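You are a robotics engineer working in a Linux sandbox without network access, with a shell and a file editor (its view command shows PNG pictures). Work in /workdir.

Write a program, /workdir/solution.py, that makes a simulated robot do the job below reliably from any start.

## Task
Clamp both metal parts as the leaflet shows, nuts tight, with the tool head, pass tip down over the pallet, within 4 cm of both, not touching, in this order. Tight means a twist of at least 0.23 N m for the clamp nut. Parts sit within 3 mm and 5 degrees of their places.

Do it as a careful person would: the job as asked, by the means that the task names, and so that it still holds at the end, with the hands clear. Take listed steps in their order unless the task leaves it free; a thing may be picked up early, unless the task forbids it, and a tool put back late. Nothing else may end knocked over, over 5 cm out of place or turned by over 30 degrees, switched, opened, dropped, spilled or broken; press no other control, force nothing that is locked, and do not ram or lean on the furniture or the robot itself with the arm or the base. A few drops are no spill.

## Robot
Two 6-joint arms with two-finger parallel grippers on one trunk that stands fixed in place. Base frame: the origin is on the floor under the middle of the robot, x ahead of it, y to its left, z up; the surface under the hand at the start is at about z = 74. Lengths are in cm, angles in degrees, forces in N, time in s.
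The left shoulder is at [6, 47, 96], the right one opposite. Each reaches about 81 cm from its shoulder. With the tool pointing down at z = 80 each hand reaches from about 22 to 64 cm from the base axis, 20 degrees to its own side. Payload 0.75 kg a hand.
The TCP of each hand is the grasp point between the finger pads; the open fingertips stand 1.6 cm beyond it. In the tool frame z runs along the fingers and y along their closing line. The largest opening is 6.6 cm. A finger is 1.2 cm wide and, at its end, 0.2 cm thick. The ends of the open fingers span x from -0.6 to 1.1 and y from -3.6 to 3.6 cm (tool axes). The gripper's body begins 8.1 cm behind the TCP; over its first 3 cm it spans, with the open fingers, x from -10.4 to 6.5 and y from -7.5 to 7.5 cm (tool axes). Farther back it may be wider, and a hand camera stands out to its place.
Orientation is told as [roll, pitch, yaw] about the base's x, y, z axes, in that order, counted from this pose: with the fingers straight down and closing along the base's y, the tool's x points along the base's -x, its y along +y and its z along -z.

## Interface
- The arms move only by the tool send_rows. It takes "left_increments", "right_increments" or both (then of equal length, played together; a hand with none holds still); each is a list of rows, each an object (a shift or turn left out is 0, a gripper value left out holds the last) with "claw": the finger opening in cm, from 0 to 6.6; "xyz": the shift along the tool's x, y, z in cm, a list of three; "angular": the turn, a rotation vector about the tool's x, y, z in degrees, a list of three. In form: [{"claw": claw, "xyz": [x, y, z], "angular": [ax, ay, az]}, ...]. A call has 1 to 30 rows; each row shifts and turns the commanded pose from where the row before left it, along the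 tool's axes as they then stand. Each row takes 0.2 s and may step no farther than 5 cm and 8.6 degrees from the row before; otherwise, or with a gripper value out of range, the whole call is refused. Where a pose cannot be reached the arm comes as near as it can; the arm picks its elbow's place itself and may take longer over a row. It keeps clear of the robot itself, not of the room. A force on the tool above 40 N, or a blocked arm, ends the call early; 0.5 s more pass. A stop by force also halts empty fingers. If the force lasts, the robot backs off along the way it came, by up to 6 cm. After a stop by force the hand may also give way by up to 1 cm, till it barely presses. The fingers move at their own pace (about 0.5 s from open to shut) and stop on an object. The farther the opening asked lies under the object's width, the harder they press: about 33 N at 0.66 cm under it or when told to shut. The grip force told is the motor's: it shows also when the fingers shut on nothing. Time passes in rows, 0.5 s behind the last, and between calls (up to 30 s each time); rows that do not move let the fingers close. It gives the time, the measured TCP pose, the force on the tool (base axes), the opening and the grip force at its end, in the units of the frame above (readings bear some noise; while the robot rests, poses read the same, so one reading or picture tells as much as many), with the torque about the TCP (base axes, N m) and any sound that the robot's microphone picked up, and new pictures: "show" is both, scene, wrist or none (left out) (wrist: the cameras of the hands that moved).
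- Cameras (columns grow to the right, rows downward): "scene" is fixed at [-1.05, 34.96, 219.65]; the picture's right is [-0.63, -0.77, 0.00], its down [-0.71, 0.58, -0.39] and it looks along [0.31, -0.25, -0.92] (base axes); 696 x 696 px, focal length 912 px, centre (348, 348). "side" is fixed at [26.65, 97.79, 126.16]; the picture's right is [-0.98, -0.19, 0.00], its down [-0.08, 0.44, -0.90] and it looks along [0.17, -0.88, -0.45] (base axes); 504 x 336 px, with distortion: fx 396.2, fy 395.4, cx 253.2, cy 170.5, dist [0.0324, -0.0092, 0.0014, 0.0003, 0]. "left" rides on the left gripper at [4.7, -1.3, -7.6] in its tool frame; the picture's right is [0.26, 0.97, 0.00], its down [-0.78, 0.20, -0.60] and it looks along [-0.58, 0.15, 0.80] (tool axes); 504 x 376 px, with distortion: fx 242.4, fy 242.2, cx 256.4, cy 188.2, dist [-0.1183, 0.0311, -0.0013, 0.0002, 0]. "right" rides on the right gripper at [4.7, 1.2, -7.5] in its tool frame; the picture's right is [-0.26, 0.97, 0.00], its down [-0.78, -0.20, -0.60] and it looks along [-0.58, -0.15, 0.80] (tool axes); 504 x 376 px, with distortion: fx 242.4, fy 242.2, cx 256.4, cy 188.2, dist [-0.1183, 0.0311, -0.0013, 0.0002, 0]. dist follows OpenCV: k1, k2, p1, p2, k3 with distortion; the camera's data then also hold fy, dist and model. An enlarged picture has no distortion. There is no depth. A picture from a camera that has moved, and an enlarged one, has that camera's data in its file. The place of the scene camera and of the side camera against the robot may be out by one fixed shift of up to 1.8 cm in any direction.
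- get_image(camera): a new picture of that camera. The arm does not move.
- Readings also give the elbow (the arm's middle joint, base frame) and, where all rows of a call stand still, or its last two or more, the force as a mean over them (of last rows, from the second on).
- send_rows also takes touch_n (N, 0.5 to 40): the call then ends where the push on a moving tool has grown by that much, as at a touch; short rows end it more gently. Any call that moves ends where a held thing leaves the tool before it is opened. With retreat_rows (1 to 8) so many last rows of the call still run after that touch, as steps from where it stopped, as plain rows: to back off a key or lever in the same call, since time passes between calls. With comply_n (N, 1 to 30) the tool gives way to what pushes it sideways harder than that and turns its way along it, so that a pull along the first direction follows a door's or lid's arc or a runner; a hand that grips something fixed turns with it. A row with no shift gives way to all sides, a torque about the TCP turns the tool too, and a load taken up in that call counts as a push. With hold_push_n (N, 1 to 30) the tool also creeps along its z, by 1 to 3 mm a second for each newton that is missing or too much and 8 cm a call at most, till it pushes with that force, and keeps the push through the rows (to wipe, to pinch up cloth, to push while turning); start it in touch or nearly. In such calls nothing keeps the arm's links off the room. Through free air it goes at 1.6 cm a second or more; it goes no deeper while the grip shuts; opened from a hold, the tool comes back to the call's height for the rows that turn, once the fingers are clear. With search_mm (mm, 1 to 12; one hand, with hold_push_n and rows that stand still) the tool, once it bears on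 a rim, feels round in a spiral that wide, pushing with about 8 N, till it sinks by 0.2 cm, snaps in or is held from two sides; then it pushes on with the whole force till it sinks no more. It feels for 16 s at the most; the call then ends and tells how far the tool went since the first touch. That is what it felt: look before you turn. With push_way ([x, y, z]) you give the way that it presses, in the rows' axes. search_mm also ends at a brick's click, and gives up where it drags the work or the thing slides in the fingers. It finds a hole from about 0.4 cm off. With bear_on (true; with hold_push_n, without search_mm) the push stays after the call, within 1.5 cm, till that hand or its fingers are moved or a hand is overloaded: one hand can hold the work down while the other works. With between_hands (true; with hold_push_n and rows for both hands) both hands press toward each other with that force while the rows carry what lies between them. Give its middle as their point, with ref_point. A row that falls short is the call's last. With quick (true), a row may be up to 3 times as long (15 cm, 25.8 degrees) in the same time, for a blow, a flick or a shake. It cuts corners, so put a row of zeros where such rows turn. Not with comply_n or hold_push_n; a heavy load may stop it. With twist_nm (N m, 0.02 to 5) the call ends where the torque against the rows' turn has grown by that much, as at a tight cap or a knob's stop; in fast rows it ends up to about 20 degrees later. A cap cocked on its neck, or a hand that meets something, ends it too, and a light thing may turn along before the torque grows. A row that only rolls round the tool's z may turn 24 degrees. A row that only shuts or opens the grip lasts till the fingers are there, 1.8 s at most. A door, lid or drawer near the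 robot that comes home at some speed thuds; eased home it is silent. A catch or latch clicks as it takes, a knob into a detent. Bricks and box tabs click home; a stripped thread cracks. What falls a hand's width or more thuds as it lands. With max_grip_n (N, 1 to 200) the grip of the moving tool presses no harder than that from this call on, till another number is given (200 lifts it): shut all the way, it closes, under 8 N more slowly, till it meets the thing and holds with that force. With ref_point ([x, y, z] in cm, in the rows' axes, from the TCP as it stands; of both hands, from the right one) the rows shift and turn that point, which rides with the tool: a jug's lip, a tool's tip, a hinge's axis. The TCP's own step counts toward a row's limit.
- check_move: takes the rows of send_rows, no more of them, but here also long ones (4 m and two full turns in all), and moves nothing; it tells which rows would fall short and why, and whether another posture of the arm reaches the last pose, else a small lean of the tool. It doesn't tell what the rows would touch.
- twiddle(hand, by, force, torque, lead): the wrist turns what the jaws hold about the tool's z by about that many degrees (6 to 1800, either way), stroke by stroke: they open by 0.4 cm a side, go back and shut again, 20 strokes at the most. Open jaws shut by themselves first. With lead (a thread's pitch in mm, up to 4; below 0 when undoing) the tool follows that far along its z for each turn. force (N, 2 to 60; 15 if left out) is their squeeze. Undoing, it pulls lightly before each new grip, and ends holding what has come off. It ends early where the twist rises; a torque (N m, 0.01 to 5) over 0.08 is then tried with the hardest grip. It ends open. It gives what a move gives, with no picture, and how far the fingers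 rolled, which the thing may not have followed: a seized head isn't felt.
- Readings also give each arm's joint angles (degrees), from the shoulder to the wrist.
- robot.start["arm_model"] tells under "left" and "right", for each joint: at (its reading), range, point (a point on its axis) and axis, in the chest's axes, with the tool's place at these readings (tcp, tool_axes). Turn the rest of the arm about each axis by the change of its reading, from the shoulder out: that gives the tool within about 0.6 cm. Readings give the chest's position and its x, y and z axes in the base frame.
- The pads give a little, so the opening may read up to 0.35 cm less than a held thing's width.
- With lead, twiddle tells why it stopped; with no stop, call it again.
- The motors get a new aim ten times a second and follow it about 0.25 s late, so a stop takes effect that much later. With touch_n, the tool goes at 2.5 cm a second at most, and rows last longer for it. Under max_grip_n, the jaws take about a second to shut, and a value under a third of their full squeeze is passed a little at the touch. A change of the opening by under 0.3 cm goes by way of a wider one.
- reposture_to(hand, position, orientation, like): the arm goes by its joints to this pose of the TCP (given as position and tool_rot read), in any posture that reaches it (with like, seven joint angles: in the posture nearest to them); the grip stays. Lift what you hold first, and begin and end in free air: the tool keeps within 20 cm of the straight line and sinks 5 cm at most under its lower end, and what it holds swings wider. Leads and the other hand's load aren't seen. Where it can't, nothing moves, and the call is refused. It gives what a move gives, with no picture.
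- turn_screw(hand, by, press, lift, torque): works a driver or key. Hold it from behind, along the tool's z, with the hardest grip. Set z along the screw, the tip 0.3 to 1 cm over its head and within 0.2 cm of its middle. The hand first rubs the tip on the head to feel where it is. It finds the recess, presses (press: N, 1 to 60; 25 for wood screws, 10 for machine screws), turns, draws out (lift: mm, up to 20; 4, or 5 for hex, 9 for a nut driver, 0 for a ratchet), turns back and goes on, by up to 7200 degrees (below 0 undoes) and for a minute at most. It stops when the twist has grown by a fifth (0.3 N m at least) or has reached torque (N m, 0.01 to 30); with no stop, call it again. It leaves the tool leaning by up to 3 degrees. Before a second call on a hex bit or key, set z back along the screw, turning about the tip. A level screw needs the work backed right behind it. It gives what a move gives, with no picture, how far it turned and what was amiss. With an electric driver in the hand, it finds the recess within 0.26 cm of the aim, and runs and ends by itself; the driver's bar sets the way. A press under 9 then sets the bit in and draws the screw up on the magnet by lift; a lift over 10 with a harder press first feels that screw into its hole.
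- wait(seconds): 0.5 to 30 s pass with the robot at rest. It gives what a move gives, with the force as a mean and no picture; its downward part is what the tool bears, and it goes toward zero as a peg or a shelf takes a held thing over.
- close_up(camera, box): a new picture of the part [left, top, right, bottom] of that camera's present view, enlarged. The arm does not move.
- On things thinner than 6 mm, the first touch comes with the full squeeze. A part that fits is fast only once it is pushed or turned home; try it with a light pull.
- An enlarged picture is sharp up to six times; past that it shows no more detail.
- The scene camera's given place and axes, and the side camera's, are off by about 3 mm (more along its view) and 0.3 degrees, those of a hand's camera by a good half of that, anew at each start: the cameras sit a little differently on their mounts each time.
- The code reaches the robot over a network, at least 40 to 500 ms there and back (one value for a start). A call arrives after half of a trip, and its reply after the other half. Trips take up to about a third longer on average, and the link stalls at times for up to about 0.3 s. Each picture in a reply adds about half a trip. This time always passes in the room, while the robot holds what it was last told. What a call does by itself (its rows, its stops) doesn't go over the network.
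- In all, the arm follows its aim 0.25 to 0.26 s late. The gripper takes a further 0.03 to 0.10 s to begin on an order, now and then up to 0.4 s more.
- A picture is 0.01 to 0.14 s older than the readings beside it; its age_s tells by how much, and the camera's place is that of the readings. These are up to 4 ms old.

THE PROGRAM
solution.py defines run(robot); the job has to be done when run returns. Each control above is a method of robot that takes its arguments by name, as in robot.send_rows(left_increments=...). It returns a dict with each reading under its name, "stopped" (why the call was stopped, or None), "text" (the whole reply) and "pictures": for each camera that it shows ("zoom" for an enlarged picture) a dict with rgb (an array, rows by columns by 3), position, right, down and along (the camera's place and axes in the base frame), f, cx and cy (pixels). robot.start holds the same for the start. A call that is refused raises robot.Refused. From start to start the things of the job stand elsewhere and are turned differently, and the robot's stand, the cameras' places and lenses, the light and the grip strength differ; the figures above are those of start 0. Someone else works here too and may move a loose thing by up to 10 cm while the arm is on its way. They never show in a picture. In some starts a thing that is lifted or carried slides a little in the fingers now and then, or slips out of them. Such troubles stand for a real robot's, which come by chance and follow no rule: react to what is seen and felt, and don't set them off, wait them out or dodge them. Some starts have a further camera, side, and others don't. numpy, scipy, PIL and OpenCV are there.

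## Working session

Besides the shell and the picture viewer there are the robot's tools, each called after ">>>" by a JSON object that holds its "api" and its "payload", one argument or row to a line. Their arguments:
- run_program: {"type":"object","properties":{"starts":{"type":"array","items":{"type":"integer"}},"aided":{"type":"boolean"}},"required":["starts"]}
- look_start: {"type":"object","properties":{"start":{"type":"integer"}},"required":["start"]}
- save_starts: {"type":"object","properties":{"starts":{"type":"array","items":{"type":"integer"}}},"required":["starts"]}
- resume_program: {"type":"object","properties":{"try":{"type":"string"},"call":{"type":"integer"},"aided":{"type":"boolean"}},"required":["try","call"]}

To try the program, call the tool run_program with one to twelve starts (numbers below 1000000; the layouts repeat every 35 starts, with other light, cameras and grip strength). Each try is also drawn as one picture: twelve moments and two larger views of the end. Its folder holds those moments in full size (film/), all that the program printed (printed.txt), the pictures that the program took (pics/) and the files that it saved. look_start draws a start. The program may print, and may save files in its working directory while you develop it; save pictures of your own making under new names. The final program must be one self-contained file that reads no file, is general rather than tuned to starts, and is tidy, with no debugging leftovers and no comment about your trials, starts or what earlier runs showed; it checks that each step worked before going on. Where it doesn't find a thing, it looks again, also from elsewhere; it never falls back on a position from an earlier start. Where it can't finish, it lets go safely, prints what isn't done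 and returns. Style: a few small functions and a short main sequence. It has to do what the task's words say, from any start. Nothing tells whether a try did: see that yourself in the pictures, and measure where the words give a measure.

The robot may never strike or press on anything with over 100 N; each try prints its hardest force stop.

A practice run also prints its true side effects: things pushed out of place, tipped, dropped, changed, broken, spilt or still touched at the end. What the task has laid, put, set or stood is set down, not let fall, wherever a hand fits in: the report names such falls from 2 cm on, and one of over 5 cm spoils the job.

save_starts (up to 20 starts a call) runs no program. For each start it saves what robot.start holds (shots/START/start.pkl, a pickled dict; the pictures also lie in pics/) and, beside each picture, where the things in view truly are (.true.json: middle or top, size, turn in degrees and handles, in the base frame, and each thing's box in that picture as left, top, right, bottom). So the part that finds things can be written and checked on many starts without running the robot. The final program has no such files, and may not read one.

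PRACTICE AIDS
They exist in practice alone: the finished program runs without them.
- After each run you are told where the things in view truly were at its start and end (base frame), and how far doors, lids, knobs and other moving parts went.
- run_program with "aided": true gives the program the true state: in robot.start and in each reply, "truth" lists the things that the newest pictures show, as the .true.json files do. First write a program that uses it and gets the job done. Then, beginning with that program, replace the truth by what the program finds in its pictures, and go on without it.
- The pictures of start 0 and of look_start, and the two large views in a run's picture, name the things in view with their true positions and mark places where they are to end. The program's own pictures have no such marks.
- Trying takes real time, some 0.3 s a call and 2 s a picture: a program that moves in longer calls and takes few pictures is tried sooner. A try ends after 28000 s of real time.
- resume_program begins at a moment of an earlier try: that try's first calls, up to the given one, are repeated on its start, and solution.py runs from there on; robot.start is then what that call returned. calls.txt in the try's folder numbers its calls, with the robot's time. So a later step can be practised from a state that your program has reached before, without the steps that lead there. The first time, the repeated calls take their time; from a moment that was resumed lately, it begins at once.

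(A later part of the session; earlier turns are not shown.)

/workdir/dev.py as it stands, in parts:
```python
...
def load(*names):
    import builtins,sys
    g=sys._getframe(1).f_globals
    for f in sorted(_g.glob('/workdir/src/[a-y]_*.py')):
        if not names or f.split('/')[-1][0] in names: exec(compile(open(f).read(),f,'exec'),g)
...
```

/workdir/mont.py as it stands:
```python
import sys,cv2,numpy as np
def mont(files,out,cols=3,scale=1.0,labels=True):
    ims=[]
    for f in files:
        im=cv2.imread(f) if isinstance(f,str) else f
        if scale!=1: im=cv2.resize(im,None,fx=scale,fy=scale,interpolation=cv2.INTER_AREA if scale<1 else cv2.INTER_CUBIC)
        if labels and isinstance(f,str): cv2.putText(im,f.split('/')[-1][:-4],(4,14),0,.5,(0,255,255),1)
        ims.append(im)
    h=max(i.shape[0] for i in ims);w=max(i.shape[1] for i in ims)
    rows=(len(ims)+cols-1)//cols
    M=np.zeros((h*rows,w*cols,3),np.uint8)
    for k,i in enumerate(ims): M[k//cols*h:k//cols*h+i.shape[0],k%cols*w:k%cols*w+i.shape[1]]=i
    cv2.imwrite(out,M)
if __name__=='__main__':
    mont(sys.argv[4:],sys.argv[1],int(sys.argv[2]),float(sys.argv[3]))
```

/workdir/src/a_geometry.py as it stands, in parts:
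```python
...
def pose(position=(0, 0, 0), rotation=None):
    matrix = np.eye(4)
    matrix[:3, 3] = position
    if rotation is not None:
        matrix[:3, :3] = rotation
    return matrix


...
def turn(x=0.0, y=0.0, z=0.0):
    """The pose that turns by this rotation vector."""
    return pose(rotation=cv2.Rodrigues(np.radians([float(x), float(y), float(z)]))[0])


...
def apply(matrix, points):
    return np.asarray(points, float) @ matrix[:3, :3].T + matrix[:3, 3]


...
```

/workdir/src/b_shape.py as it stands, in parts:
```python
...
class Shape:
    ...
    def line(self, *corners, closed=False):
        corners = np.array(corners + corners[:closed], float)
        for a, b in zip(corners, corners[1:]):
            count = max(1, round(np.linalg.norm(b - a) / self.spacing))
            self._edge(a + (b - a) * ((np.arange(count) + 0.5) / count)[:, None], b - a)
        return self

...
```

View /workdir/view/a.png

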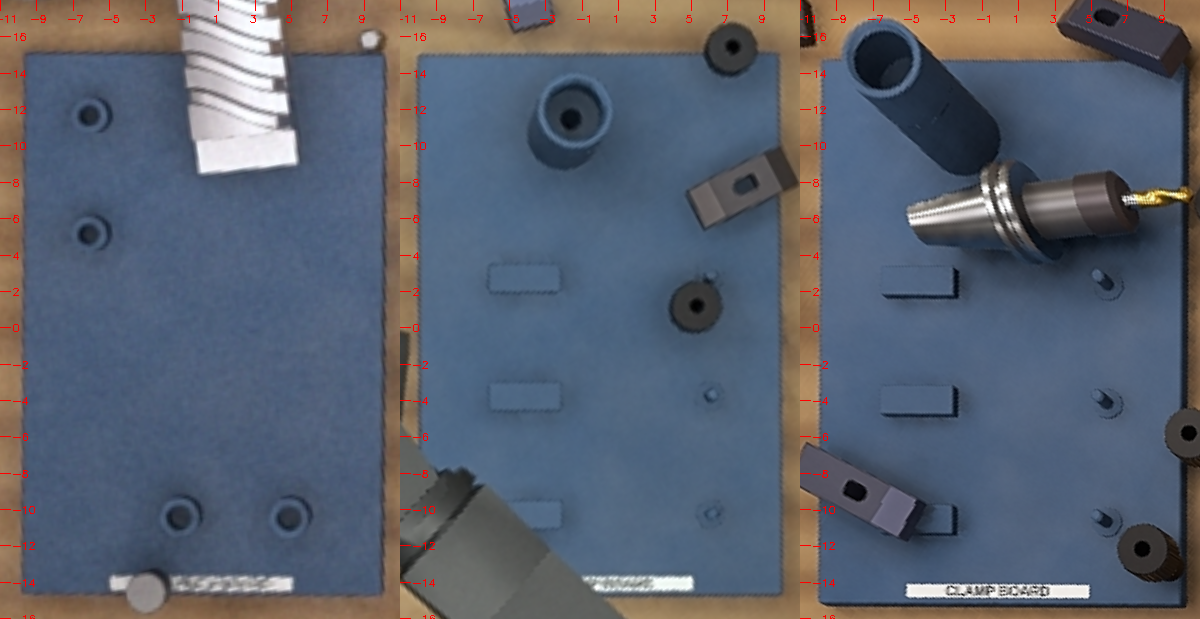

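```bash
cd /workdir; ls; wc -l src/*; cat dev.py; cat build.py
```

```text
build.py
dev.py
exp
mont.py
pics
runs
shots
solution.py
src
start0
view
   77 src/a_geometry.py
   77 src/b_shape.py
   77 src/c_models.py
  149 src/d_view.py
   34 src/e_arm.py
  414 total
import pickle,cv2,numpy as np
from mont import mont
from scipy.spatial.transform import Rotation as Rot
def proj(p,X):
    d=np.asarray(X)-p['position'];z=d@p['along']
    return np.stack([p['cx']-.5+p['f']*(d@p['right'])/z,p['cy']-.5+p['f']*(d@p['down'])/z],-1)
def rectify(p,o,ex,ey,xr,yr,res):
    xs=np.arange(xr[0],xr[1],res);ys=np.arange(yr[1],yr[0],-res)
    X=np.asarray(o)+xs[None,:,None]*ex+ys[:,None,None]*ey
    uv=proj(p,X).astype(np.float32)
    return cv2.remap(p['rgb'][:,:,::-1],uv[...,0],uv[...,1],cv2.INTER_LINEAR)
def grid(im,xr,yr,res,step=1):
    im=im.copy()
    for x in np.arange(np.ceil(xr[0]),xr[1],step):
        u=int(round((x-xr[0])/res));cv2.line(im,(u,0),(u,10),(0,0,255),1);cv2.putText(im,f'{x:g}',(u-6,22),0,.35,(0,0,255),1)
    for y in np.arange(np.ceil(yr[0]),yr[1],step):
        v=int(round((yr[1]-y)/res));cv2.line(im,(0,v),(10,v),(0,0,255),1);cv2.putText(im,f'{y:g}',(12,v+4),0,.35,(0,0,255),1)
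    return im
import glob as _g
def load(*names):
    import builtins,sys
    g=sys._getframe(1).f_globals
    for f in sorted(_g.glob('/workdir/src/[a-y]_*.py')):
        if not names or f.split('/')[-1][0] in names: exec(compile(open(f).read(),f,'exec'),g)
def draw(v,items,k=1,col=(0,255,0),im=None,r=8):
    if im is None: im=cv2.resize(v.rgb[:,:,::-1],None,fx=k,fy=k,interpolation=cv2.INTER_CUBIC)
    for sh,pl in items:
        for p in v.edges(sh,pl)[1]: cv2.circle(im,tuple(int(round(c)) for c in ((p+.5)*k-.5)*16),r,col,-1,cv2.LINE_AA,4)
    return im
import sys,glob
parts=[open(f).read() for f in sorted(glob.glob('/workdir/src/[a-y]_*.py'))]
for f in sys.argv[1:]: parts.append('\n\n'+open(f).read())
open('/workdir/solution.py','w').write(''.join(parts))
compile(''.join(parts),'solution.py','exec')
print(sum(p.count('\n') for p in parts),'lines')
```

```bash
cd /workdir; cat src/a_geometry.py src/b_shape.py src/c_models.py
```

```text
"""Set up a machining pallet as its leaflet shows, then pass the tool head over it.

The hand cameras do all the measuring: drawn models of the pallet and the parts are fitted to the edges in
their pictures. Lengths are in cm, angles in degrees, and a pose is a 4 x 4 matrix.
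"""
import itertools
from dataclasses import dataclass, field

import cv2
import numpy as np
from scipy.spatial import ConvexHull
from scipy.spatial.transform import Rotation

cv2.setNumThreads(1)
TABLE = 74.0
UP = np.array([0.0, 0.0, 1.0])


class Failed(Exception):
    """A step did not work."""


# ---------------------------------------------------------------- poses

def pose(position=(0, 0, 0), rotation=None):
    matrix = np.eye(4)
    matrix[:3, 3] = position
    if rotation is not None:
        matrix[:3, :3] = rotation
    return matrix


def shift(x=0.0, y=0.0, z=0.0):
    return pose((x, y, z))


def turn(x=0.0, y=0.0, z=0.0):
    """The pose that turns by this rotation vector."""
    return pose(rotation=cv2.Rodrigues(np.radians([float(x), float(y), float(z)]))[0])


def turn_of(matrix):
    return np.degrees(Rotation.from_matrix(matrix[:3, :3]).as_rotvec())


def inverse(matrix):
    return pose(-matrix[:3, :3].T @ matrix[:3, 3], matrix[:3, :3].T)


def apply(matrix, points):
    return np.asarray(points, float) @ matrix[:3, :3].T + matrix[:3, 3]


def about(pivot, motion):
    """The motion (three shifts, three turns) taken about a pivot."""
    return pose(pivot + motion[:3]) @ turn(*motion[3:]) @ pose(-pivot)


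def unit(vectors):
    vectors = np.asarray(vectors, float)
    return vectors / np.maximum(np.linalg.norm(vectors, axis=-1, keepdims=True), 1e-9)


def angle(a, b):
    return np.degrees(np.arccos(np.clip(unit(a) @ unit(b), -1, 1)))


def heading(vector):
    return np.degrees(np.arctan2(vector[1], vector[0]))


def wrap(degrees):
    return (degrees + 180) % 360 - 180


def distance(a, b):
    return np.linalg.norm(a[:3, 3] - b[:3, 3])


# ---------------------------------------------------------------- shapes

class Shape:
    """A rigid thing, made of convex solids, with the edges that a camera can see on it."""

    def __init__(self, spacing=0.25):
        self.spacing = spacing
        self.points, self.tangents = np.zeros((0, 3)), np.zeros((0, 3))
        self.cones, self.solids, self.corners = [], [], []

    def _edge(self, points, tangents):
        self.points = np.vstack([self.points, points])
        self.tangents = np.vstack([self.tangents, np.broadcast_to(unit(tangents), points.shape)])
        return self

    def line(self, *corners, closed=False):
        corners = np.array(corners + corners[:closed], float)
        for a, b in zip(corners, corners[1:]):
            count = max(1, round(np.linalg.norm(b - a) / self.spacing))
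            self._edge(a + (b - a) * ((np.arange(count) + 0.5) / count)[:, None], b - a)
        return self

    def ring(self, radius, z, x=0.0):
        a = np.linspace(0, 2 * np.pi, max(14, round(2 * np.pi * radius / self.spacing)), endpoint=False)
        return self._edge(np.c_[x + radius * np.cos(a), radius * np.sin(a), z + 0 * a],
                          np.c_[-np.sin(a), np.cos(a), 0 * a])

    def solid(self, corners):
        corners = np.array(corners, float)
        self.corners.append(corners)
        self.solids.append(np.unique(ConvexHull(corners).equations.round(4), axis=0))
        return self

    def box(self, xs, ys, zs):
        return self.solid(list(itertools.product(xs, ys, zs)))

    def cone(self, r0, z0, r1, z1, x=0.0, outline=True):
        a = np.linspace(0, 2 * np.pi, 16, endpoint=False)
        if outline:
            self.cones.append((r0, z0, r1, z1, x))
        return self.solid(np.vstack([np.c_[x + r * np.cos(a), r * np.sin(a), z + 0 * a]
                                     for r, z in ((r0, z0), (r1, z1))]))

    def hides(self, points, eye, margin=-0.02):
        """Which of the points the shape hides from the eye."""
        hidden = np.zeros(len(points), bool)
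        for planes in self.solids:
            start = points @ planes[:, :3].T + planes[:, 3] - margin
            rate = (planes[:, :3] @ eye + planes[:, 3] - margin) - start
            with np.errstate(divide='ignore', invalid='ignore'):
                at = -start / rate
            enters = np.where(rate < 0, at, 0).max(1, initial=0)
            leaves = np.where(rate >= 0, at, 1).min(1, initial=1)
            hidden |= enters < leaves
        return hidden

    def gap(self, points):
        """About how far each point lies outside the shape."""
        return np.min([(points @ planes[:, :3].T + planes[:, 3]).max(1) for planes in self.solids], axis=0)

    def edges(self, eye):
        """Points and directions of the edges and outlines that show from the eye."""
        points, tangents = [self.points], [self.tangents]
        for r0, z0, r1, z1, x in self.cones:
            dx, dy, dz = eye - (x, 0, z0)
            cosine = (r0 + (r1 - r0) / (z1 - z0) * dz) / max(np.hypot(dx, dy), 1e-6)
            if abs(cosine) < 1:
                count = max(2, round((z1 - z0) / self.spacing))
                for a in np.arctan2(dy, dx) + np.arccos(cosine) * np.array([-1, 1]):
                    low, high = (np.array([x + r * np.cos(a), r * np.sin(a), z]) for r, z in ((r0, z0), (r1, z1)))
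                    points.append(low + (high - low) * ((np.arange(count) + 0.5) / count)[:, None])
                    tangents.append(np.tile(unit(high - low), (count, 1)))
        points, tangents = np.vstack(points), np.vstack(tangents)
        shown = ~self.hides(points, eye)
        return points[shown], tangents[shown]


# ---------------------------------------------------------------- the things of the job

DECK, STUD_TOP, LEDGE = 3.0, 7.6, 1.4
STUDS, PIN_HOLES, POST_HOLES, HUB_PIN, INSERT_MIDDLE = (-13.7, 2.1, 13.7), (-8.8, -2.8), (-16.7, 16.7), 7.9, -5.8


def pallet_shape():
    shape = Shape(0.4)
    ends = [-19.2, *(x + side for x in STUDS for side in (-0.52, 0.52)), 19.2]
    for x0, x1 in zip(ends[::2], ends[1::2]):
        shape.box((x0, x1), (-6.5, 6.5), (0, DECK))
        shape.line((x0, -6.5, DECK), (x1, -6.5, DECK), (x1, 6.5, DECK), (x0, 6.5, DECK), closed=True)
    shape.spacing = 0.2
    for x in PIN_HOLES + POST_HOLES:
        shape.ring(0.65 if x in PIN_HOLES else 0.55, DECK, x)
    for x in STUDS:
        shape.cone(0.39, DECK, 0.39, STUD_TOP - 0.15, x).ring(0.3, STUD_TOP, x)
    return shape.cone(0.8, DECK, 0.8, DECK + 1.05, HUB_PIN).ring(0.65, DECK + 1.2, HUB_PIN)


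def pin_shape():
    shape = Shape(0.12).cone(0.6, 0.18, 0.6, 2.42).ring(0.6, 0.18).ring(0.6, 2.42).ring(0.42, 0).ring(0.42, 2.6)
    return shape.cone(0.42, 0, 0.6, 0.18, outline=False).cone(0.6, 2.42, 0.42, 2.6, outline=False)


def post_shape():
    shape = Shape(0.15).cone(1.1, 1.2, 1.1, 2.52).ring(1.1, 1.2).ring(1.1, 2.52).ring(1.02, 2.6)
    return shape.cone(0.5, 0.15, 0.5, 1.2).ring(0.5, 0.15).ring(0.35, 0).cone(0.35, 0, 0.5, 0.15, outline=False)


def nut_shape():
    shape = Shape(0.15).cone(1.39, 1.4, 1.39, 2.55).ring(1.37, 1.45).ring(1.37, 2.55).ring(0.43, 2.6)
    return shape.cone(0.85, 0, 0.85, 1.4).ring(0.85, 0.03).ring(0.45, 0)


def hub_shape():
    shape = Shape(0.3).cone(4.2, 0, 4.2, 1.34).ring(4.2, 0).ring(4.17, 1.37)
    return shape.cone(2.6, LEDGE, 2.6, 3.7).ring(2.6, 3.7).ring(2.5, 3.8).ring(2.1, 3.8)


def insert_shape():
    shape = Shape(0.3).box((-6.3, 6.3), (-2.7, 2.7), (0, LEDGE))
    arc = [(y, 2.5 - 0.8 * (y / 2.7) ** 2) for y in np.linspace(-2.7, 2.7, 7)]
    shape.solid([(x, y, z) for x in (-4.5, 4.5) for y, z in arc + [(-2.7, LEDGE), (2.7, LEDGE)]])
    shape.solid([(x, y * side, z) for x in (-4.0, 4.0) for side in (-1, 1) for y, z in ((2.5, 2), (2, 3.2), (0.7, 3.7))])
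    shape.line((-6.3, -2.7, 0), (6.3, -2.7, 0), (6.3, 2.7, 0), (-6.3, 2.7, 0), closed=True)
    for s in (-1, 1):
        shape.line((4.5 * s, -2.7, LEDGE), (6.3 * s, -2.7, LEDGE), (6.3 * s, 2.7, LEDGE), (4.5 * s, 2.7, LEDGE))
        shape.line(*((4.5 * s, y, z) for y, z in arc)).line((-4.5, 2.7 * s, 1.7), (4.5, 2.7 * s, 1.7))
        for y in (-2.7, 2.7):
            shape.line((6.3 * s, y, 0), (6.3 * s, y, LEDGE))
    return shape


def strap_shape(tail):
    """A strap with its slot at the origin and its nose along x; the short one has a nose at both ends."""
    back = [(-tail, 1.2)] if tail > 3 else [(-1.6, 1.2), (-tail, 0.55)]
    side = [(-tail, 0), (2.9, 0), (2.9, 0.55), (1.6, 1.2)] + back
    shape = Shape(0.2).solid([(x, y, z) for x, z in side for y in (-1.2, 1.2)])
    for y in (-1.2, 1.2):
        shape.line(*((x, y, z) for x, z in side), closed=True)
    for x, z in side:
        shape.line((x, -1.2, z), (x, 1.2, z))
    quarter = [(0.66, 0.17), (0.57, 0.39), (0.35, 0.48)]
    half = quarter + [(-x, y) for x, y in quarter[::-1]]
    for z in (0, 1.2):
        shape.line(*((x * s, y * s, z) for s in (1, -1) for x, y in half), closed=True)
    return shape


def tool_shape():
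    """The tool head with its tip at the origin."""
    shape = Shape(0.25).cone(0.38, 0.1, 0.4, 3.5).cone(1.4, 3.8, 1.4, 5.5).cone(1.25, 5.5, 1.25, 8.2)
    shape.cone(2.3, 8.2, 2.3, 9.7).cone(1.59, 9.7, 0.89, 14.5)
    return shape.ring(1.4, 3.8).ring(1.4, 5.5).ring(2.3, 8.25).ring(2.3, 9.65).ring(0.89, 14.5)
```

```bash
cd /workdir; cat src/d_view.py src/e_arm.py exp/fric.py
```

```text
# ---------------------------------------------------------------- pictures and fitting

class View:
    """A picture without distortion, where its camera stood, and the things that stood in the way."""

    def __init__(self, picture, camera, blockers=()):
        self.camera, self.blockers = camera, list(blockers)
        self.f, self.centre = picture['f'], np.array([picture['cx'], picture['cy']]) - 0.5
        self.rgb = picture['rgb']
        self.size = np.array(self.rgb.shape[1::-1])
        light = np.log(self.rgb.astype(np.float32) + 14)
        red, green, blue = cv2.split(light)
        self.tones = cv2.GaussianBlur(cv2.merge([(red + green + blue) / 3, red - blue, green - (red + blue) / 2]),
                                      (0, 0), 0.7)

    @property
    def eye(self):
        return self.camera[:3, 3]

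    def project(self, points):
        local = apply(inverse(self.camera), points)
        return self.centre + self.f * local[..., :2] / np.maximum(local[..., 2:], 1e-3)

    def on_level(self, pixels, z):
        """Where the rays through these pixels come down to the height z."""
        flat = (np.asarray(pixels, float) - self.centre) / self.f
        rays = np.concatenate([flat, np.ones_like(flat[..., :1])], -1) @ self.camera[:3, :3].T
        return self.eye + rays * (z - self.eye[2]) / np.minimum(rays[..., 2:], -1e-3)

    def sample(self, image, pixels):
        grid = np.ascontiguousarray(pixels, np.float32).reshape(len(pixels), -1, 2)
        values = cv2.remap(image, grid, None, cv2.INTER_LINEAR, borderMode=cv2.BORDER_REPLICATE)
        return values.reshape(pixels.shape[:-1] + image.shape[2:])

    def sees(self, points):
        pixels = self.project(points)
        seen = ((pixels > 2) & (pixels < self.size - 3)).all(1)
        for shape, place, margin in self.blockers:
            back = inverse(place)
            seen[seen] = ~shape.hides(apply(back, points[seen]), apply(back, self.eye), margin)
        return seen

    def edges(self, shape, place):
        """The shape's edge points that show here: in the shape's frame, as pixels, and their normals."""
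        points, tangents = shape.edges(apply(inverse(place), self.eye))
        seen = self.sees(apply(place, points))
        points, tangents = points[seen], tangents[seen]
        pixels = self.project(apply(place, points))
        along = unit(self.project(apply(place, points + 0.01 * tangents)) - pixels)
        return points, pixels, along[:, ::-1] * (1, -1)

    def steps(self, pixels, normals, reach):
        """How clearly an edge lies across each normal, at whole pixels from -reach to reach along it."""
        offsets = np.arange(-reach - 1, reach + 2)[None, :, None]
        line = pixels[:, None] + offsets * normals[:, None]
        side = (normals[:, ::-1] * (1.2, -1.2))[:, None]
        left, middle, right = (self.sample(self.tones, line + k * side) for k in (-1, 0, 1))
        mean = (left + middle + right) / 3
        across = np.linalg.norm(mean[:, 2:] - mean[:, :-2], axis=2) / 2
        lengthwise = np.linalg.norm((right - left)[:, 1:-1], axis=2) / 2.4
        return across * across ** 2 / (across ** 2 + 2 * lengthwise ** 2 + 1e-9)

    def nearest_edges(self, pixels, normals, reach):
        """For each normal: the offset of the likeliest edge on it, and how clear that edge is (0 to 1)."""
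        steps = self.steps(pixels, normals, int(reach) + 2)
        before, here, after = steps[:, :-2], steps[:, 1:-1], steps[:, 2:]
        offsets = np.arange(here.shape[1]) - here.shape[1] // 2
        offsets = offsets + 0.5 * (after - before) / np.maximum(2 * here - before - after, 1e-6)
        clear = np.where((here >= before) & (here > after), here ** 2 / (here ** 2 + FAINT ** 2), 0)
        best = np.argmax(clear * here ** 0.3 * np.exp(-(offsets / reach) ** 2), axis=1)
        rows = np.arange(len(best))
        return np.clip(offsets[rows, best], -reach - 2, reach + 2), clear[rows, best]


FAINT = 0.025


def camera_of(picture):
    axes = np.column_stack([picture['right'], picture['down'], picture['along']])
    return pose(picture['position'], Rotation.from_matrix(axes).as_matrix())


@dataclass
class Fit:
    """A shape's fitted pose, the share of its edge points that found an edge, and their number."""
    place: np.ndarray
    support: float
    count: int
    information: np.ndarray = None


def fit(shape, place, views, spread, pivot=None, reaches=(8, 6, 4, 3, 2, 2, 1.5, 1.5)):
    """Move the shape till its edges lie on those in the views.

    spread tells how far it may be off: three shifts and three turns about the pivot, in base axes.
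    """
    pivot = place[:3, 3] if pivot is None else pivot
    prior = np.diag(1 / np.asarray(spread, float) ** 2)
    motion, information = np.zeros(6), np.zeros((6, 6))
    for reach in reaches:
        moved = about(pivot, motion) @ place
        rows = [edge_rows(shape, moved, view, pivot + motion[:3], reach) for view in views]
        slopes, offsets, clear = (np.concatenate(part) for part in zip(*rows))
        if len(offsets) < 6:
            return Fit(place, 0.0, len(offsets), information)
        step = np.zeros(6)
        trust = min(1.0, 60 / len(offsets)) / (0.25 * reach) ** 2
        for _ in range(4):
            weights = trust * clear / (1 + ((offsets - slopes @ step) / (0.5 * reach)) ** 2) ** 2
            information = (slopes.T * weights) @ slopes
            step = np.linalg.solve(information + prior, slopes.T @ (weights * offsets) - prior @ motion)
        motion += step
    support = np.mean(clear * np.exp(-((offsets - slopes @ step) / 1.2) ** 2))
    return Fit(about(pivot, motion) @ place, support, len(offsets), information)


def edge_rows(shape, place, view, pivot, reach):
    """For each edge point: how a motion shifts it along its normal, how far off its edge is, and how clear."""
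    points, pixels, normals = view.edges(shape, place)
    if not len(points):
        return np.zeros((0, 6)), np.zeros(0), np.zeros(0)
    points = apply(place, points)
    depth = (points - view.eye) @ view.camera[:3, 2]
    slant = -(normals * (pixels - view.centre)).sum(1) / view.f
    pull = np.c_[normals, slant] @ view.camera[:3, :3].T * (view.f / depth)[:, None]
    return (np.c_[pull, np.radians(np.cross(points - pivot, pull))], *view.nearest_edges(pixels, normals, reach))


def best_shifts(shape, place, view, reach, count=1):
    """The shifts in the picture, up to reach pixels, that lay the shape's edges best on the picture's."""
    _, pixels, normals = view.edges(shape, place)
    if len(pixels) < 6:
        return []
    keep = slice(None, None, max(1, len(pixels) // 200))
    pixels, normals = pixels[keep], normals[keep]
    stride = max(1.0, reach / 16)
    smooth = cv2.GaussianBlur(view.tones, (0, 0), 0.7 * stride)
    slope_x, slope_y = (cv2.Sobel(smooth, cv2.CV_32F, *order, scale=stride / 8) for order in ((1, 0), (0, 1)))
    line = np.arange(-reach, reach + 0.1, stride)
    shifts = np.stack(np.meshgrid(line, line), -1).reshape(-1, 2)
    spots = pixels[:, None] + shifts
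    gx, gy = view.sample(slope_x, spots), view.sample(slope_y, spots)
    across = ((gx * normals[:, None, :1] + gy * normals[:, None, 1:]) ** 2).sum(2)
    total = (gx ** 2 + gy ** 2).sum(2)
    score = ((2 * across - total) / (total + (1.5 * FAINT) ** 2)).mean(0).reshape(len(line), -1).astype(np.float32)
    peaks = np.flatnonzero(score == cv2.dilate(score, np.ones((5, 5))))
    return [(score.flat[k], shifts[k]) for k in peaks[np.argsort(-score.flat[peaks])][:count]]


# ---------------------------------------------------------------- arms

UPPER_ARM, FOREARM, WRIST, CRANK = 30.59, 30.0, 19.97, 11.3
FLANGE = turn(y=90)
LIMITS = np.array([[-170, 170], [-100, 67], [28, 170], [-100, 100], [12, 122], [-170, 170]])


def frames(shoulder, joints):
    """Poses of the elbow, the wrist and the tool. The joints: waist, shoulder, elbow, roll, pitch, twist."""
    waist, lift, bend, roll, pitch, twist = joints
    upper = pose(shoulder) @ turn(z=waist) @ turn(y=lift + CRANK - 90)
    elbow = upper @ shift(x=UPPER_ARM) @ turn(y=bend - CRANK)
    wrist = elbow @ shift(x=FOREARM) @ turn(x=roll) @ turn(y=pitch)
    return elbow, wrist, wrist @ shift(x=WRIST) @ turn(x=twist) @ FLANGE


def joints_for(shoulder, tool):
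    """The joint angles that put the tool at this pose; beyond its reach the elbow is straight."""
    arm = tool[:3, 3] - WRIST * tool[:3, 2] - shoulder
    span = np.linalg.norm(arm)
    slope = np.degrees(np.arcsin(arm[2] / span))
    upper, fore = (np.degrees(np.arccos(min(1, (a * a + span * span - b * b) / (2 * a * span))))
                   for a, b in ((UPPER_ARM, FOREARM), (FOREARM, UPPER_ARM)))
    wrist = inverse(turn(z=heading(arm)) @ turn(y=fore - slope)) @ tool @ FLANGE.T
    roll, pitch, twist = np.degrees([np.arctan2(wrist[1, 0], -wrist[2, 0]), np.arccos(np.clip(wrist[0, 0], -1, 1)),
                                     np.arctan2(wrist[0, 1], wrist[0, 2])])
    return np.array([heading(arm), 90 - CRANK - slope - upper, upper + fore + CRANK, roll, pitch, twist])


def read_pose(reply, side):
    rotation = Rotation.from_euler('xyz', reply[side + '_tool_rot'], degrees=True).as_matrix()
    return pose(reply[side + '_position'], rotation @ np.diag([-1.0, 1.0, -1.0]))
import pickle
class A:
    def __init__(s,r,h):
        s.r=r;s.h=h;s.S=np.array([6,47 if h=='left' else -47,96.]);s.read=s.aim=read_pose(r.start,h)
    def send(s,poses,claw=None,**k):
        rows=[];cur=s.aim
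        for p in poses:
            d=inverse(cur)@p;rows.append({'xyz':d[:3,3].tolist(),'angular':turn_of(d).tolist()});cur=p
        if claw is not None: rows[0]['claw']=claw
        s.o=s.r.send_rows(**{s.h+'_increments':rows},**k);s.read=read_pose(s.o,s.h);s.aim=cur
        if s.o['stopped']: print(s.o['stopped']);s.aim=s.read
        return s.o
    def go(s,T,hold=0,**k):
        q0,q1=joints_for(s.S,s.aim),joints_for(s.S,T)
        n=1
        while 1:
            ps=[frames(s.S,q0+(q1-q0)*i/n)[2] for i in range(n+1)]
            if all(distance(a,b)<4.5 and np.linalg.norm(turn_of(inverse(a)@b))<8 for a,b in zip(ps,ps[1:])):break
            n+=1
        ps=ps[1:]+[ps[-1]]*hold
        for i in range(0,len(ps),30): s.send(ps[i:i+30],**k)
        return q0,q1,joints_for(s.S,s.read)
def stance(a,p,lean=0,tw=0):
    return pose(p)@turn(z=heading(np.array(p)-a.S))@turn(y=180-lean)@turn(z=tw)
def run(robot):
    L=A(robot,'left');R=A(robot,'right');rng=np.random.default_rng(0);log=[];pics=[]
    print(joints_for(L.S,L.read).round(1),robot.start['left_joint angles'],joints_for(R.S,R.read).round(1),robot.start['right_joint angles'])
    R.go(stance(R,[32,-50,105]))
    sc=robot.start['pictures']['scene'];p=np.array([33.,15,100])
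    d=unit(sc['position']-p)
    for ax in (1,0):
      for claw in (6.6,2):
        z=unit(-UP+d*d[2]);o=np.cross(d,z)
        cands=[pose(p,np.c_[o*s,d*s,z] if ax==1 else np.c_[d*s,-o*s,z]) for s in(1,-1)]
        T=min(cands,key=lambda T:abs(joints_for(L.S,T)[5]))
        L.go(T,hold=4,claw=claw)
        for off,half in((3,8),(12,19)):
            c=apply(T,[0,0,-off])-sc['position'];zz=c@sc['along'];u=sc['cx']+sc['f']*c@sc['right']/zz;v=sc['cy']+sc['f']*c@sc['down']/zz;r=half*sc['f']/zz
            b=np.clip([u-r,v-r,u+r,v+r],0,696).astype(int).tolist()
            if b[2]-b[0]>20 and b[3]-b[1]>20: pics.append((ax,claw,off,L.read,robot.close_up(camera='scene',box=b)['pictures']['zoom']))
    own=[]
    for a,sg in((L,1),(R,-1)):
        a.go(stance(a,[38,14*sg,88],0,-45*sg))
        for claw in (6.6,4,2.4,1.2,0):
            a.send([a.aim]*5,claw=claw)
            for b in ([0,0,504,376],[130,40,382,228]): own.append((a.h,a.o,robot.close_up(camera=a.h,box=b)['pictures']['zoom']))
        a.send([a.aim]*2,claw=6.6)
        for p,lean in (([40,12*sg,90],0),([32,30*sg,90],0),([45,8*sg,92],25)):
            T=stance(a,p,lean);a.go(T);qc=joints_for(a.S,T)
            for i in range(8):
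                q=qc+rng.choice([-1,1],6)*rng.uniform(.3,2.2,6)
                before=joints_for(a.S,a.read)
                log.append((a.h,before,*a.go(frames(a.S,q)[2],hold=i%2*2),i%2))
        a.go(stance(a,[32,50*sg,105]))
    pickle.dump((pics,own,log),open('d.pkl','wb'))
```

View /workdir/start0/pics/000_scene.png

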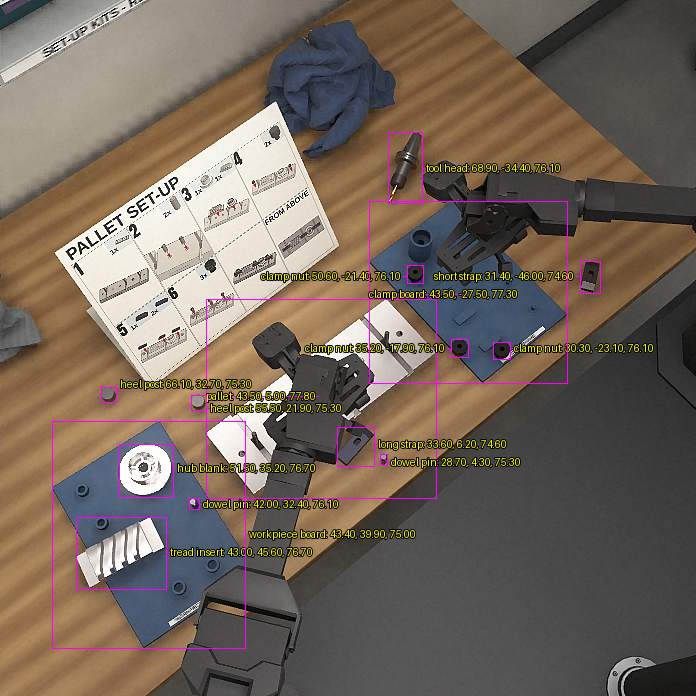

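```bash
cd /workdir; ls runs runs/* | head -80; ls shots/0 shots/0/pics pics | head -60; python3 -c "
import json,glob
for s in range(20):
    f=glob.glob(f'shots/{s}/**/*scene.true.json',recursive=True)
    print(s,f)
    if s==0: print(open(f[0]).read()[:2500])
"
```

```text
runs:
001_start0
003_start0
004_start10
004_start14
004_start16
004_start17
004_start5
004_start9
005_start0
005_start13
005_start2

runs/001_start0:
calls.txt
film
film.png
pics
printed.txt
solution.py

runs/003_start0:
calls.txt
film
film.png
pics
printed.txt
solution.py

runs/004_start10:
cal.pkl
calls.txt
film
film.png
pics
printed.txt
solution.py
zoom.pkl

runs/004_start14:
cal.pkl
calls.txt
film
film.png
pics
printed.txt
solution.py
zoom.pkl

runs/004_start16:
cal.pkl
calls.txt
film
film.png
pics
printed.txt
solution.py
zoom.pkl

runs/004_start17:
cal.pkl
calls.txt
film
film.png
pics
printed.txt
solution.py
zoom.pkl

runs/004_start5:
cal.pkl
calls.txt
film
film.png
pics
printed.txt
solution.py
zoom.pkl

runs/004_start9:
pics:

shots/0:
pics
start.pkl

shots/0/pics:
000_left.json
000_left.png
000_left.true.json
000_right.json
000_right.png
000_right.true.json
000_scene.json
000_scene.png
000_scene.true.json
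000_side.json
000_side.png
000_side.true.json
0 ['shots/0/pics/000_scene.true.json']
{"time_s": 0.0, "things": [{"name": "pallet", "centre": [43.5, 5.0, 77.8], "size": [38.4, 13.0, 7.6], "yaw": -90.0, "tilt": 0, "foot_top_z": [74.0, 81.6], "box": [206, 299, 436, 498]}, {"name": "dowel pin", "centre": [42.0, 32.4, 76.1], "size": [1.2, 1.2, 2.6], "yaw": 99.0, "tilt": 0, "foot_top_z": [74.8, 77.4], "box": [189, 498, 199, 509]}, {"name": "dowel pin", "centre": [28.7, 4.3, 75.3], "size": [1.2, 1.2, 2.6], "yaw": 13.0, "tilt": 0, "foot_top_z": [74.0, 76.6], "box": [380, 454, 387, 465]}, {"name": "tread insert", "centre": [43.0, 45.6, 76.7], "size": [12.6, 5.4, 3.8], "yaw": -100.0, "tilt": 0, "foot_top_z": [74.8, 78.6], "box": [76, 517, 166, 589]}, {"name": "hub blank", "centre": [51.5, 35.2, 76.7], "size": [8.4, 8.4, 3.8], "yaw": -95.0, "tilt": 0, "foot_top_z": [74.8, 78.6], "box": [119, 444, 173, 497]}, {"name": "heel post", "centre": [55.5, 21.9, 75.3], "size": [2.2, 2.2, 2.6], "yaw": 8.0, "tilt": 0, "foot_top_z": [74.0, 76.6], "box": [191, 395, 206, 410]}, {"name": "heel post", "centre": [66.1, 32.7, 75.3], "size": [2.2, 2.2, 2.6], "yaw": 14.0, "tilt": 0, "foot_top_z": [74.0, 76.6], "box": [101, 387, 116, 402]}, {"name": "long strap", "centre": [33.6, 6.2, 74.6], "size": [7.0, 2.4, 1.2], "yaw": -80.0, "tilt": 0, "foot_top_z": [74.0, 75.2], "box": [337, 427, 374, 466]}, {"name": "long strap", "centre": [47.1, -44.3, 74.6], "size": [7.0, 2.4, 1.2], "yaw": 80.0, "tilt": 0, "foot_top_z": [74.0, 75.2]}, {"name": "short strap", "centre": [31.4, -46.0, 74.6], "size": [5.8, 2.4, 1.2], "yaw": 124.0, "tilt": 0, "foot_top_z": [74.0, 75.2], "box": [580, 261, 600, 293]}, {"name": "clamp nut", "centre": [30.3, -23.1, 76.1], "size": [2.8, 2.8, 2.6], "yaw": -21.0, "tilt": 0, "foot_top_z": [74.8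, 77.4], "box": [493, 342, 510, 359]}, {"name": "clamp nut", "centre": [50.6, -21.4, 76.1], "size": [2.8, 2.8, 2.6], "yaw": -64.0, "tilt": 0, "foot_top_z": [74.8, 77.4], "box": [407, 265, 423, 283]}, {"name": "clamp nut", "centre": [35.2, -17.9, 76.1], "size": [2.8, 2.8, 2.6], "yaw": -130.0, "tilt": 0, "foot_top_z": [74.8, 77.4], "box": [451, 339, 468, 357]}, {"name": "tool head", "centre": [68.9, -34.4, 76.1], "size": [4.6, 4.6, 14.5], "yaw": -148.0, "tilt": 79, "foot_top_z": [71.8, 80.4], "box": [388, 132, 422, 203]}, {"name": "clamp board", "centre": [43.5, -27.5, 77.3], "size": [20.0, 30.0, 6.6], "yaw": -90.0, "tilt": 0, "foot_top_z": [74.0, 80.6], "box": [369, 201, 567, 383]}, {"name": "workpiece board", "centre": [43.4, 39.9, 75.0], "size": [20.0, 30.0, 2.0], "yaw
1 ['shots/1/pics/000_scene.true.json']
2 ['shots/2/pics/000_scene.true.json']
3 ['shots/3/pics/000_scene.true.json']
4 ['shots/4/pics/000_scene.true.json']
5 ['shots/5/pics/000_scene.true.json']
6 ['shots/6/pics/000_scene.true.json']
7 ['shots/7/pics/000_scene.true.json']
8 ['shots/8/pics/000_scene.true.json']
9 ['shots/9/pics/000_scene.true.json']
10 ['shots/10/pics/000_scene.true.json']
11 ['shots/11/pics/000_scene.true.json']
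12 ['shots/12/pics/000_scene.true.json']
13 ['shots/13/pics/000_scene.true.json']
14 ['shots/14/pics/000_scene.true.json']
15 ['shots/15/pics/000_scene.true.json']
16 ['shots/16/pics/000_scene.true.json']
17 ['shots/17/pics/000_scene.true.json']
18 ['shots/18/pics/000_scene.true.json']
19 ['shots/19/pics/000_scene.true.json']
```

```bash
cd /workdir; cat > /tmp/a.py <<'E'
from dev import *; load()
import json
ims=[]
for s in range(20):
    th={}
    for cam in ('scene','side','left','right'):
        try: t=json.load(open(f'shots/{s}/pics/000_{cam}.true.json'))['things']
        except Exception as e: continue
        for o in t: th[(o['name'],tuple(o['centre']))]=o
    k=4
    im=np.full((66*k,140*k,3),255,np.uint8)
    P=lambda x,y:(int((70-y)*k),int((84-x)*k))
    cv2.line(im,P(24.5,70),P(24.5,-70),(200,200,200))
    for sg in (1,-1): cv2.circle(im,P(6,47*sg),60*k,(220,220,220))
    col={'dowel pin':(0,0,255),'heel post':(0,160,0),'clamp nut':(0,0,0),'long strap':(200,0,150),'short strap':(0,90,160),'tool head':(0,180,220),'hub blank':(255,120,0),'tread insert':(255,120,0)}
    for o in th.values():
        c=o['centre'];sz=o['size'];n=o['name']
        a,b=sz[0],sz[1]
        if n=='tool head': a=14.5
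        T=pose(c)@turn(z=o['yaw'])
        pts=apply(T,[[a/2,b/2,0],[-a/2,b/2,0],[-a/2,-b/2,0],[a/2,-b/2,0]])
        if n in('dowel pin','heel post','clamp nut','hub blank'): cv2.circle(im,P(*c[:2]),int(a/2*k)+1,col[n],-1 if o['tilt']<30 else 1)
        else: cv2.polylines(im,[np.array([P(*p[:2]) for p in pts])],True,col.get(n,(150,150,150)),1)
        if o['tilt']>3 and n!='tool head': cv2.putText(im,str(o['tilt']),P(c[0],c[1]-2),0,.35,(0,0,0))
    cv2.putText(im,f'{s} n={len(th)}',(3,14),0,.5,(0,0,0))
    cv2.rectangle(im,(0,0),im.shape[1::-1],(0,0,0))
    ims.append(im)
mont(ims,'view/a.png',3,1)
E
python3 - < /tmp/a.py; python3 -c "
import json
t=json.load(open('/workdir/shots/0/pics/000_scene.true.json'))
print(t.keys());print(t['things'][15:])"
```

```text
dict_keys(['time_s', 'things'])
[{'name': 'workpiece board', 'centre': [43.4, 39.9, 75.0], 'size': [20.0, 30.0, 2.0], 'yaw': -95.0, 'tilt': 0, 'foot_top_z': [74.0, 76.0], 'box': [52, 421, 245, 648]}]
```

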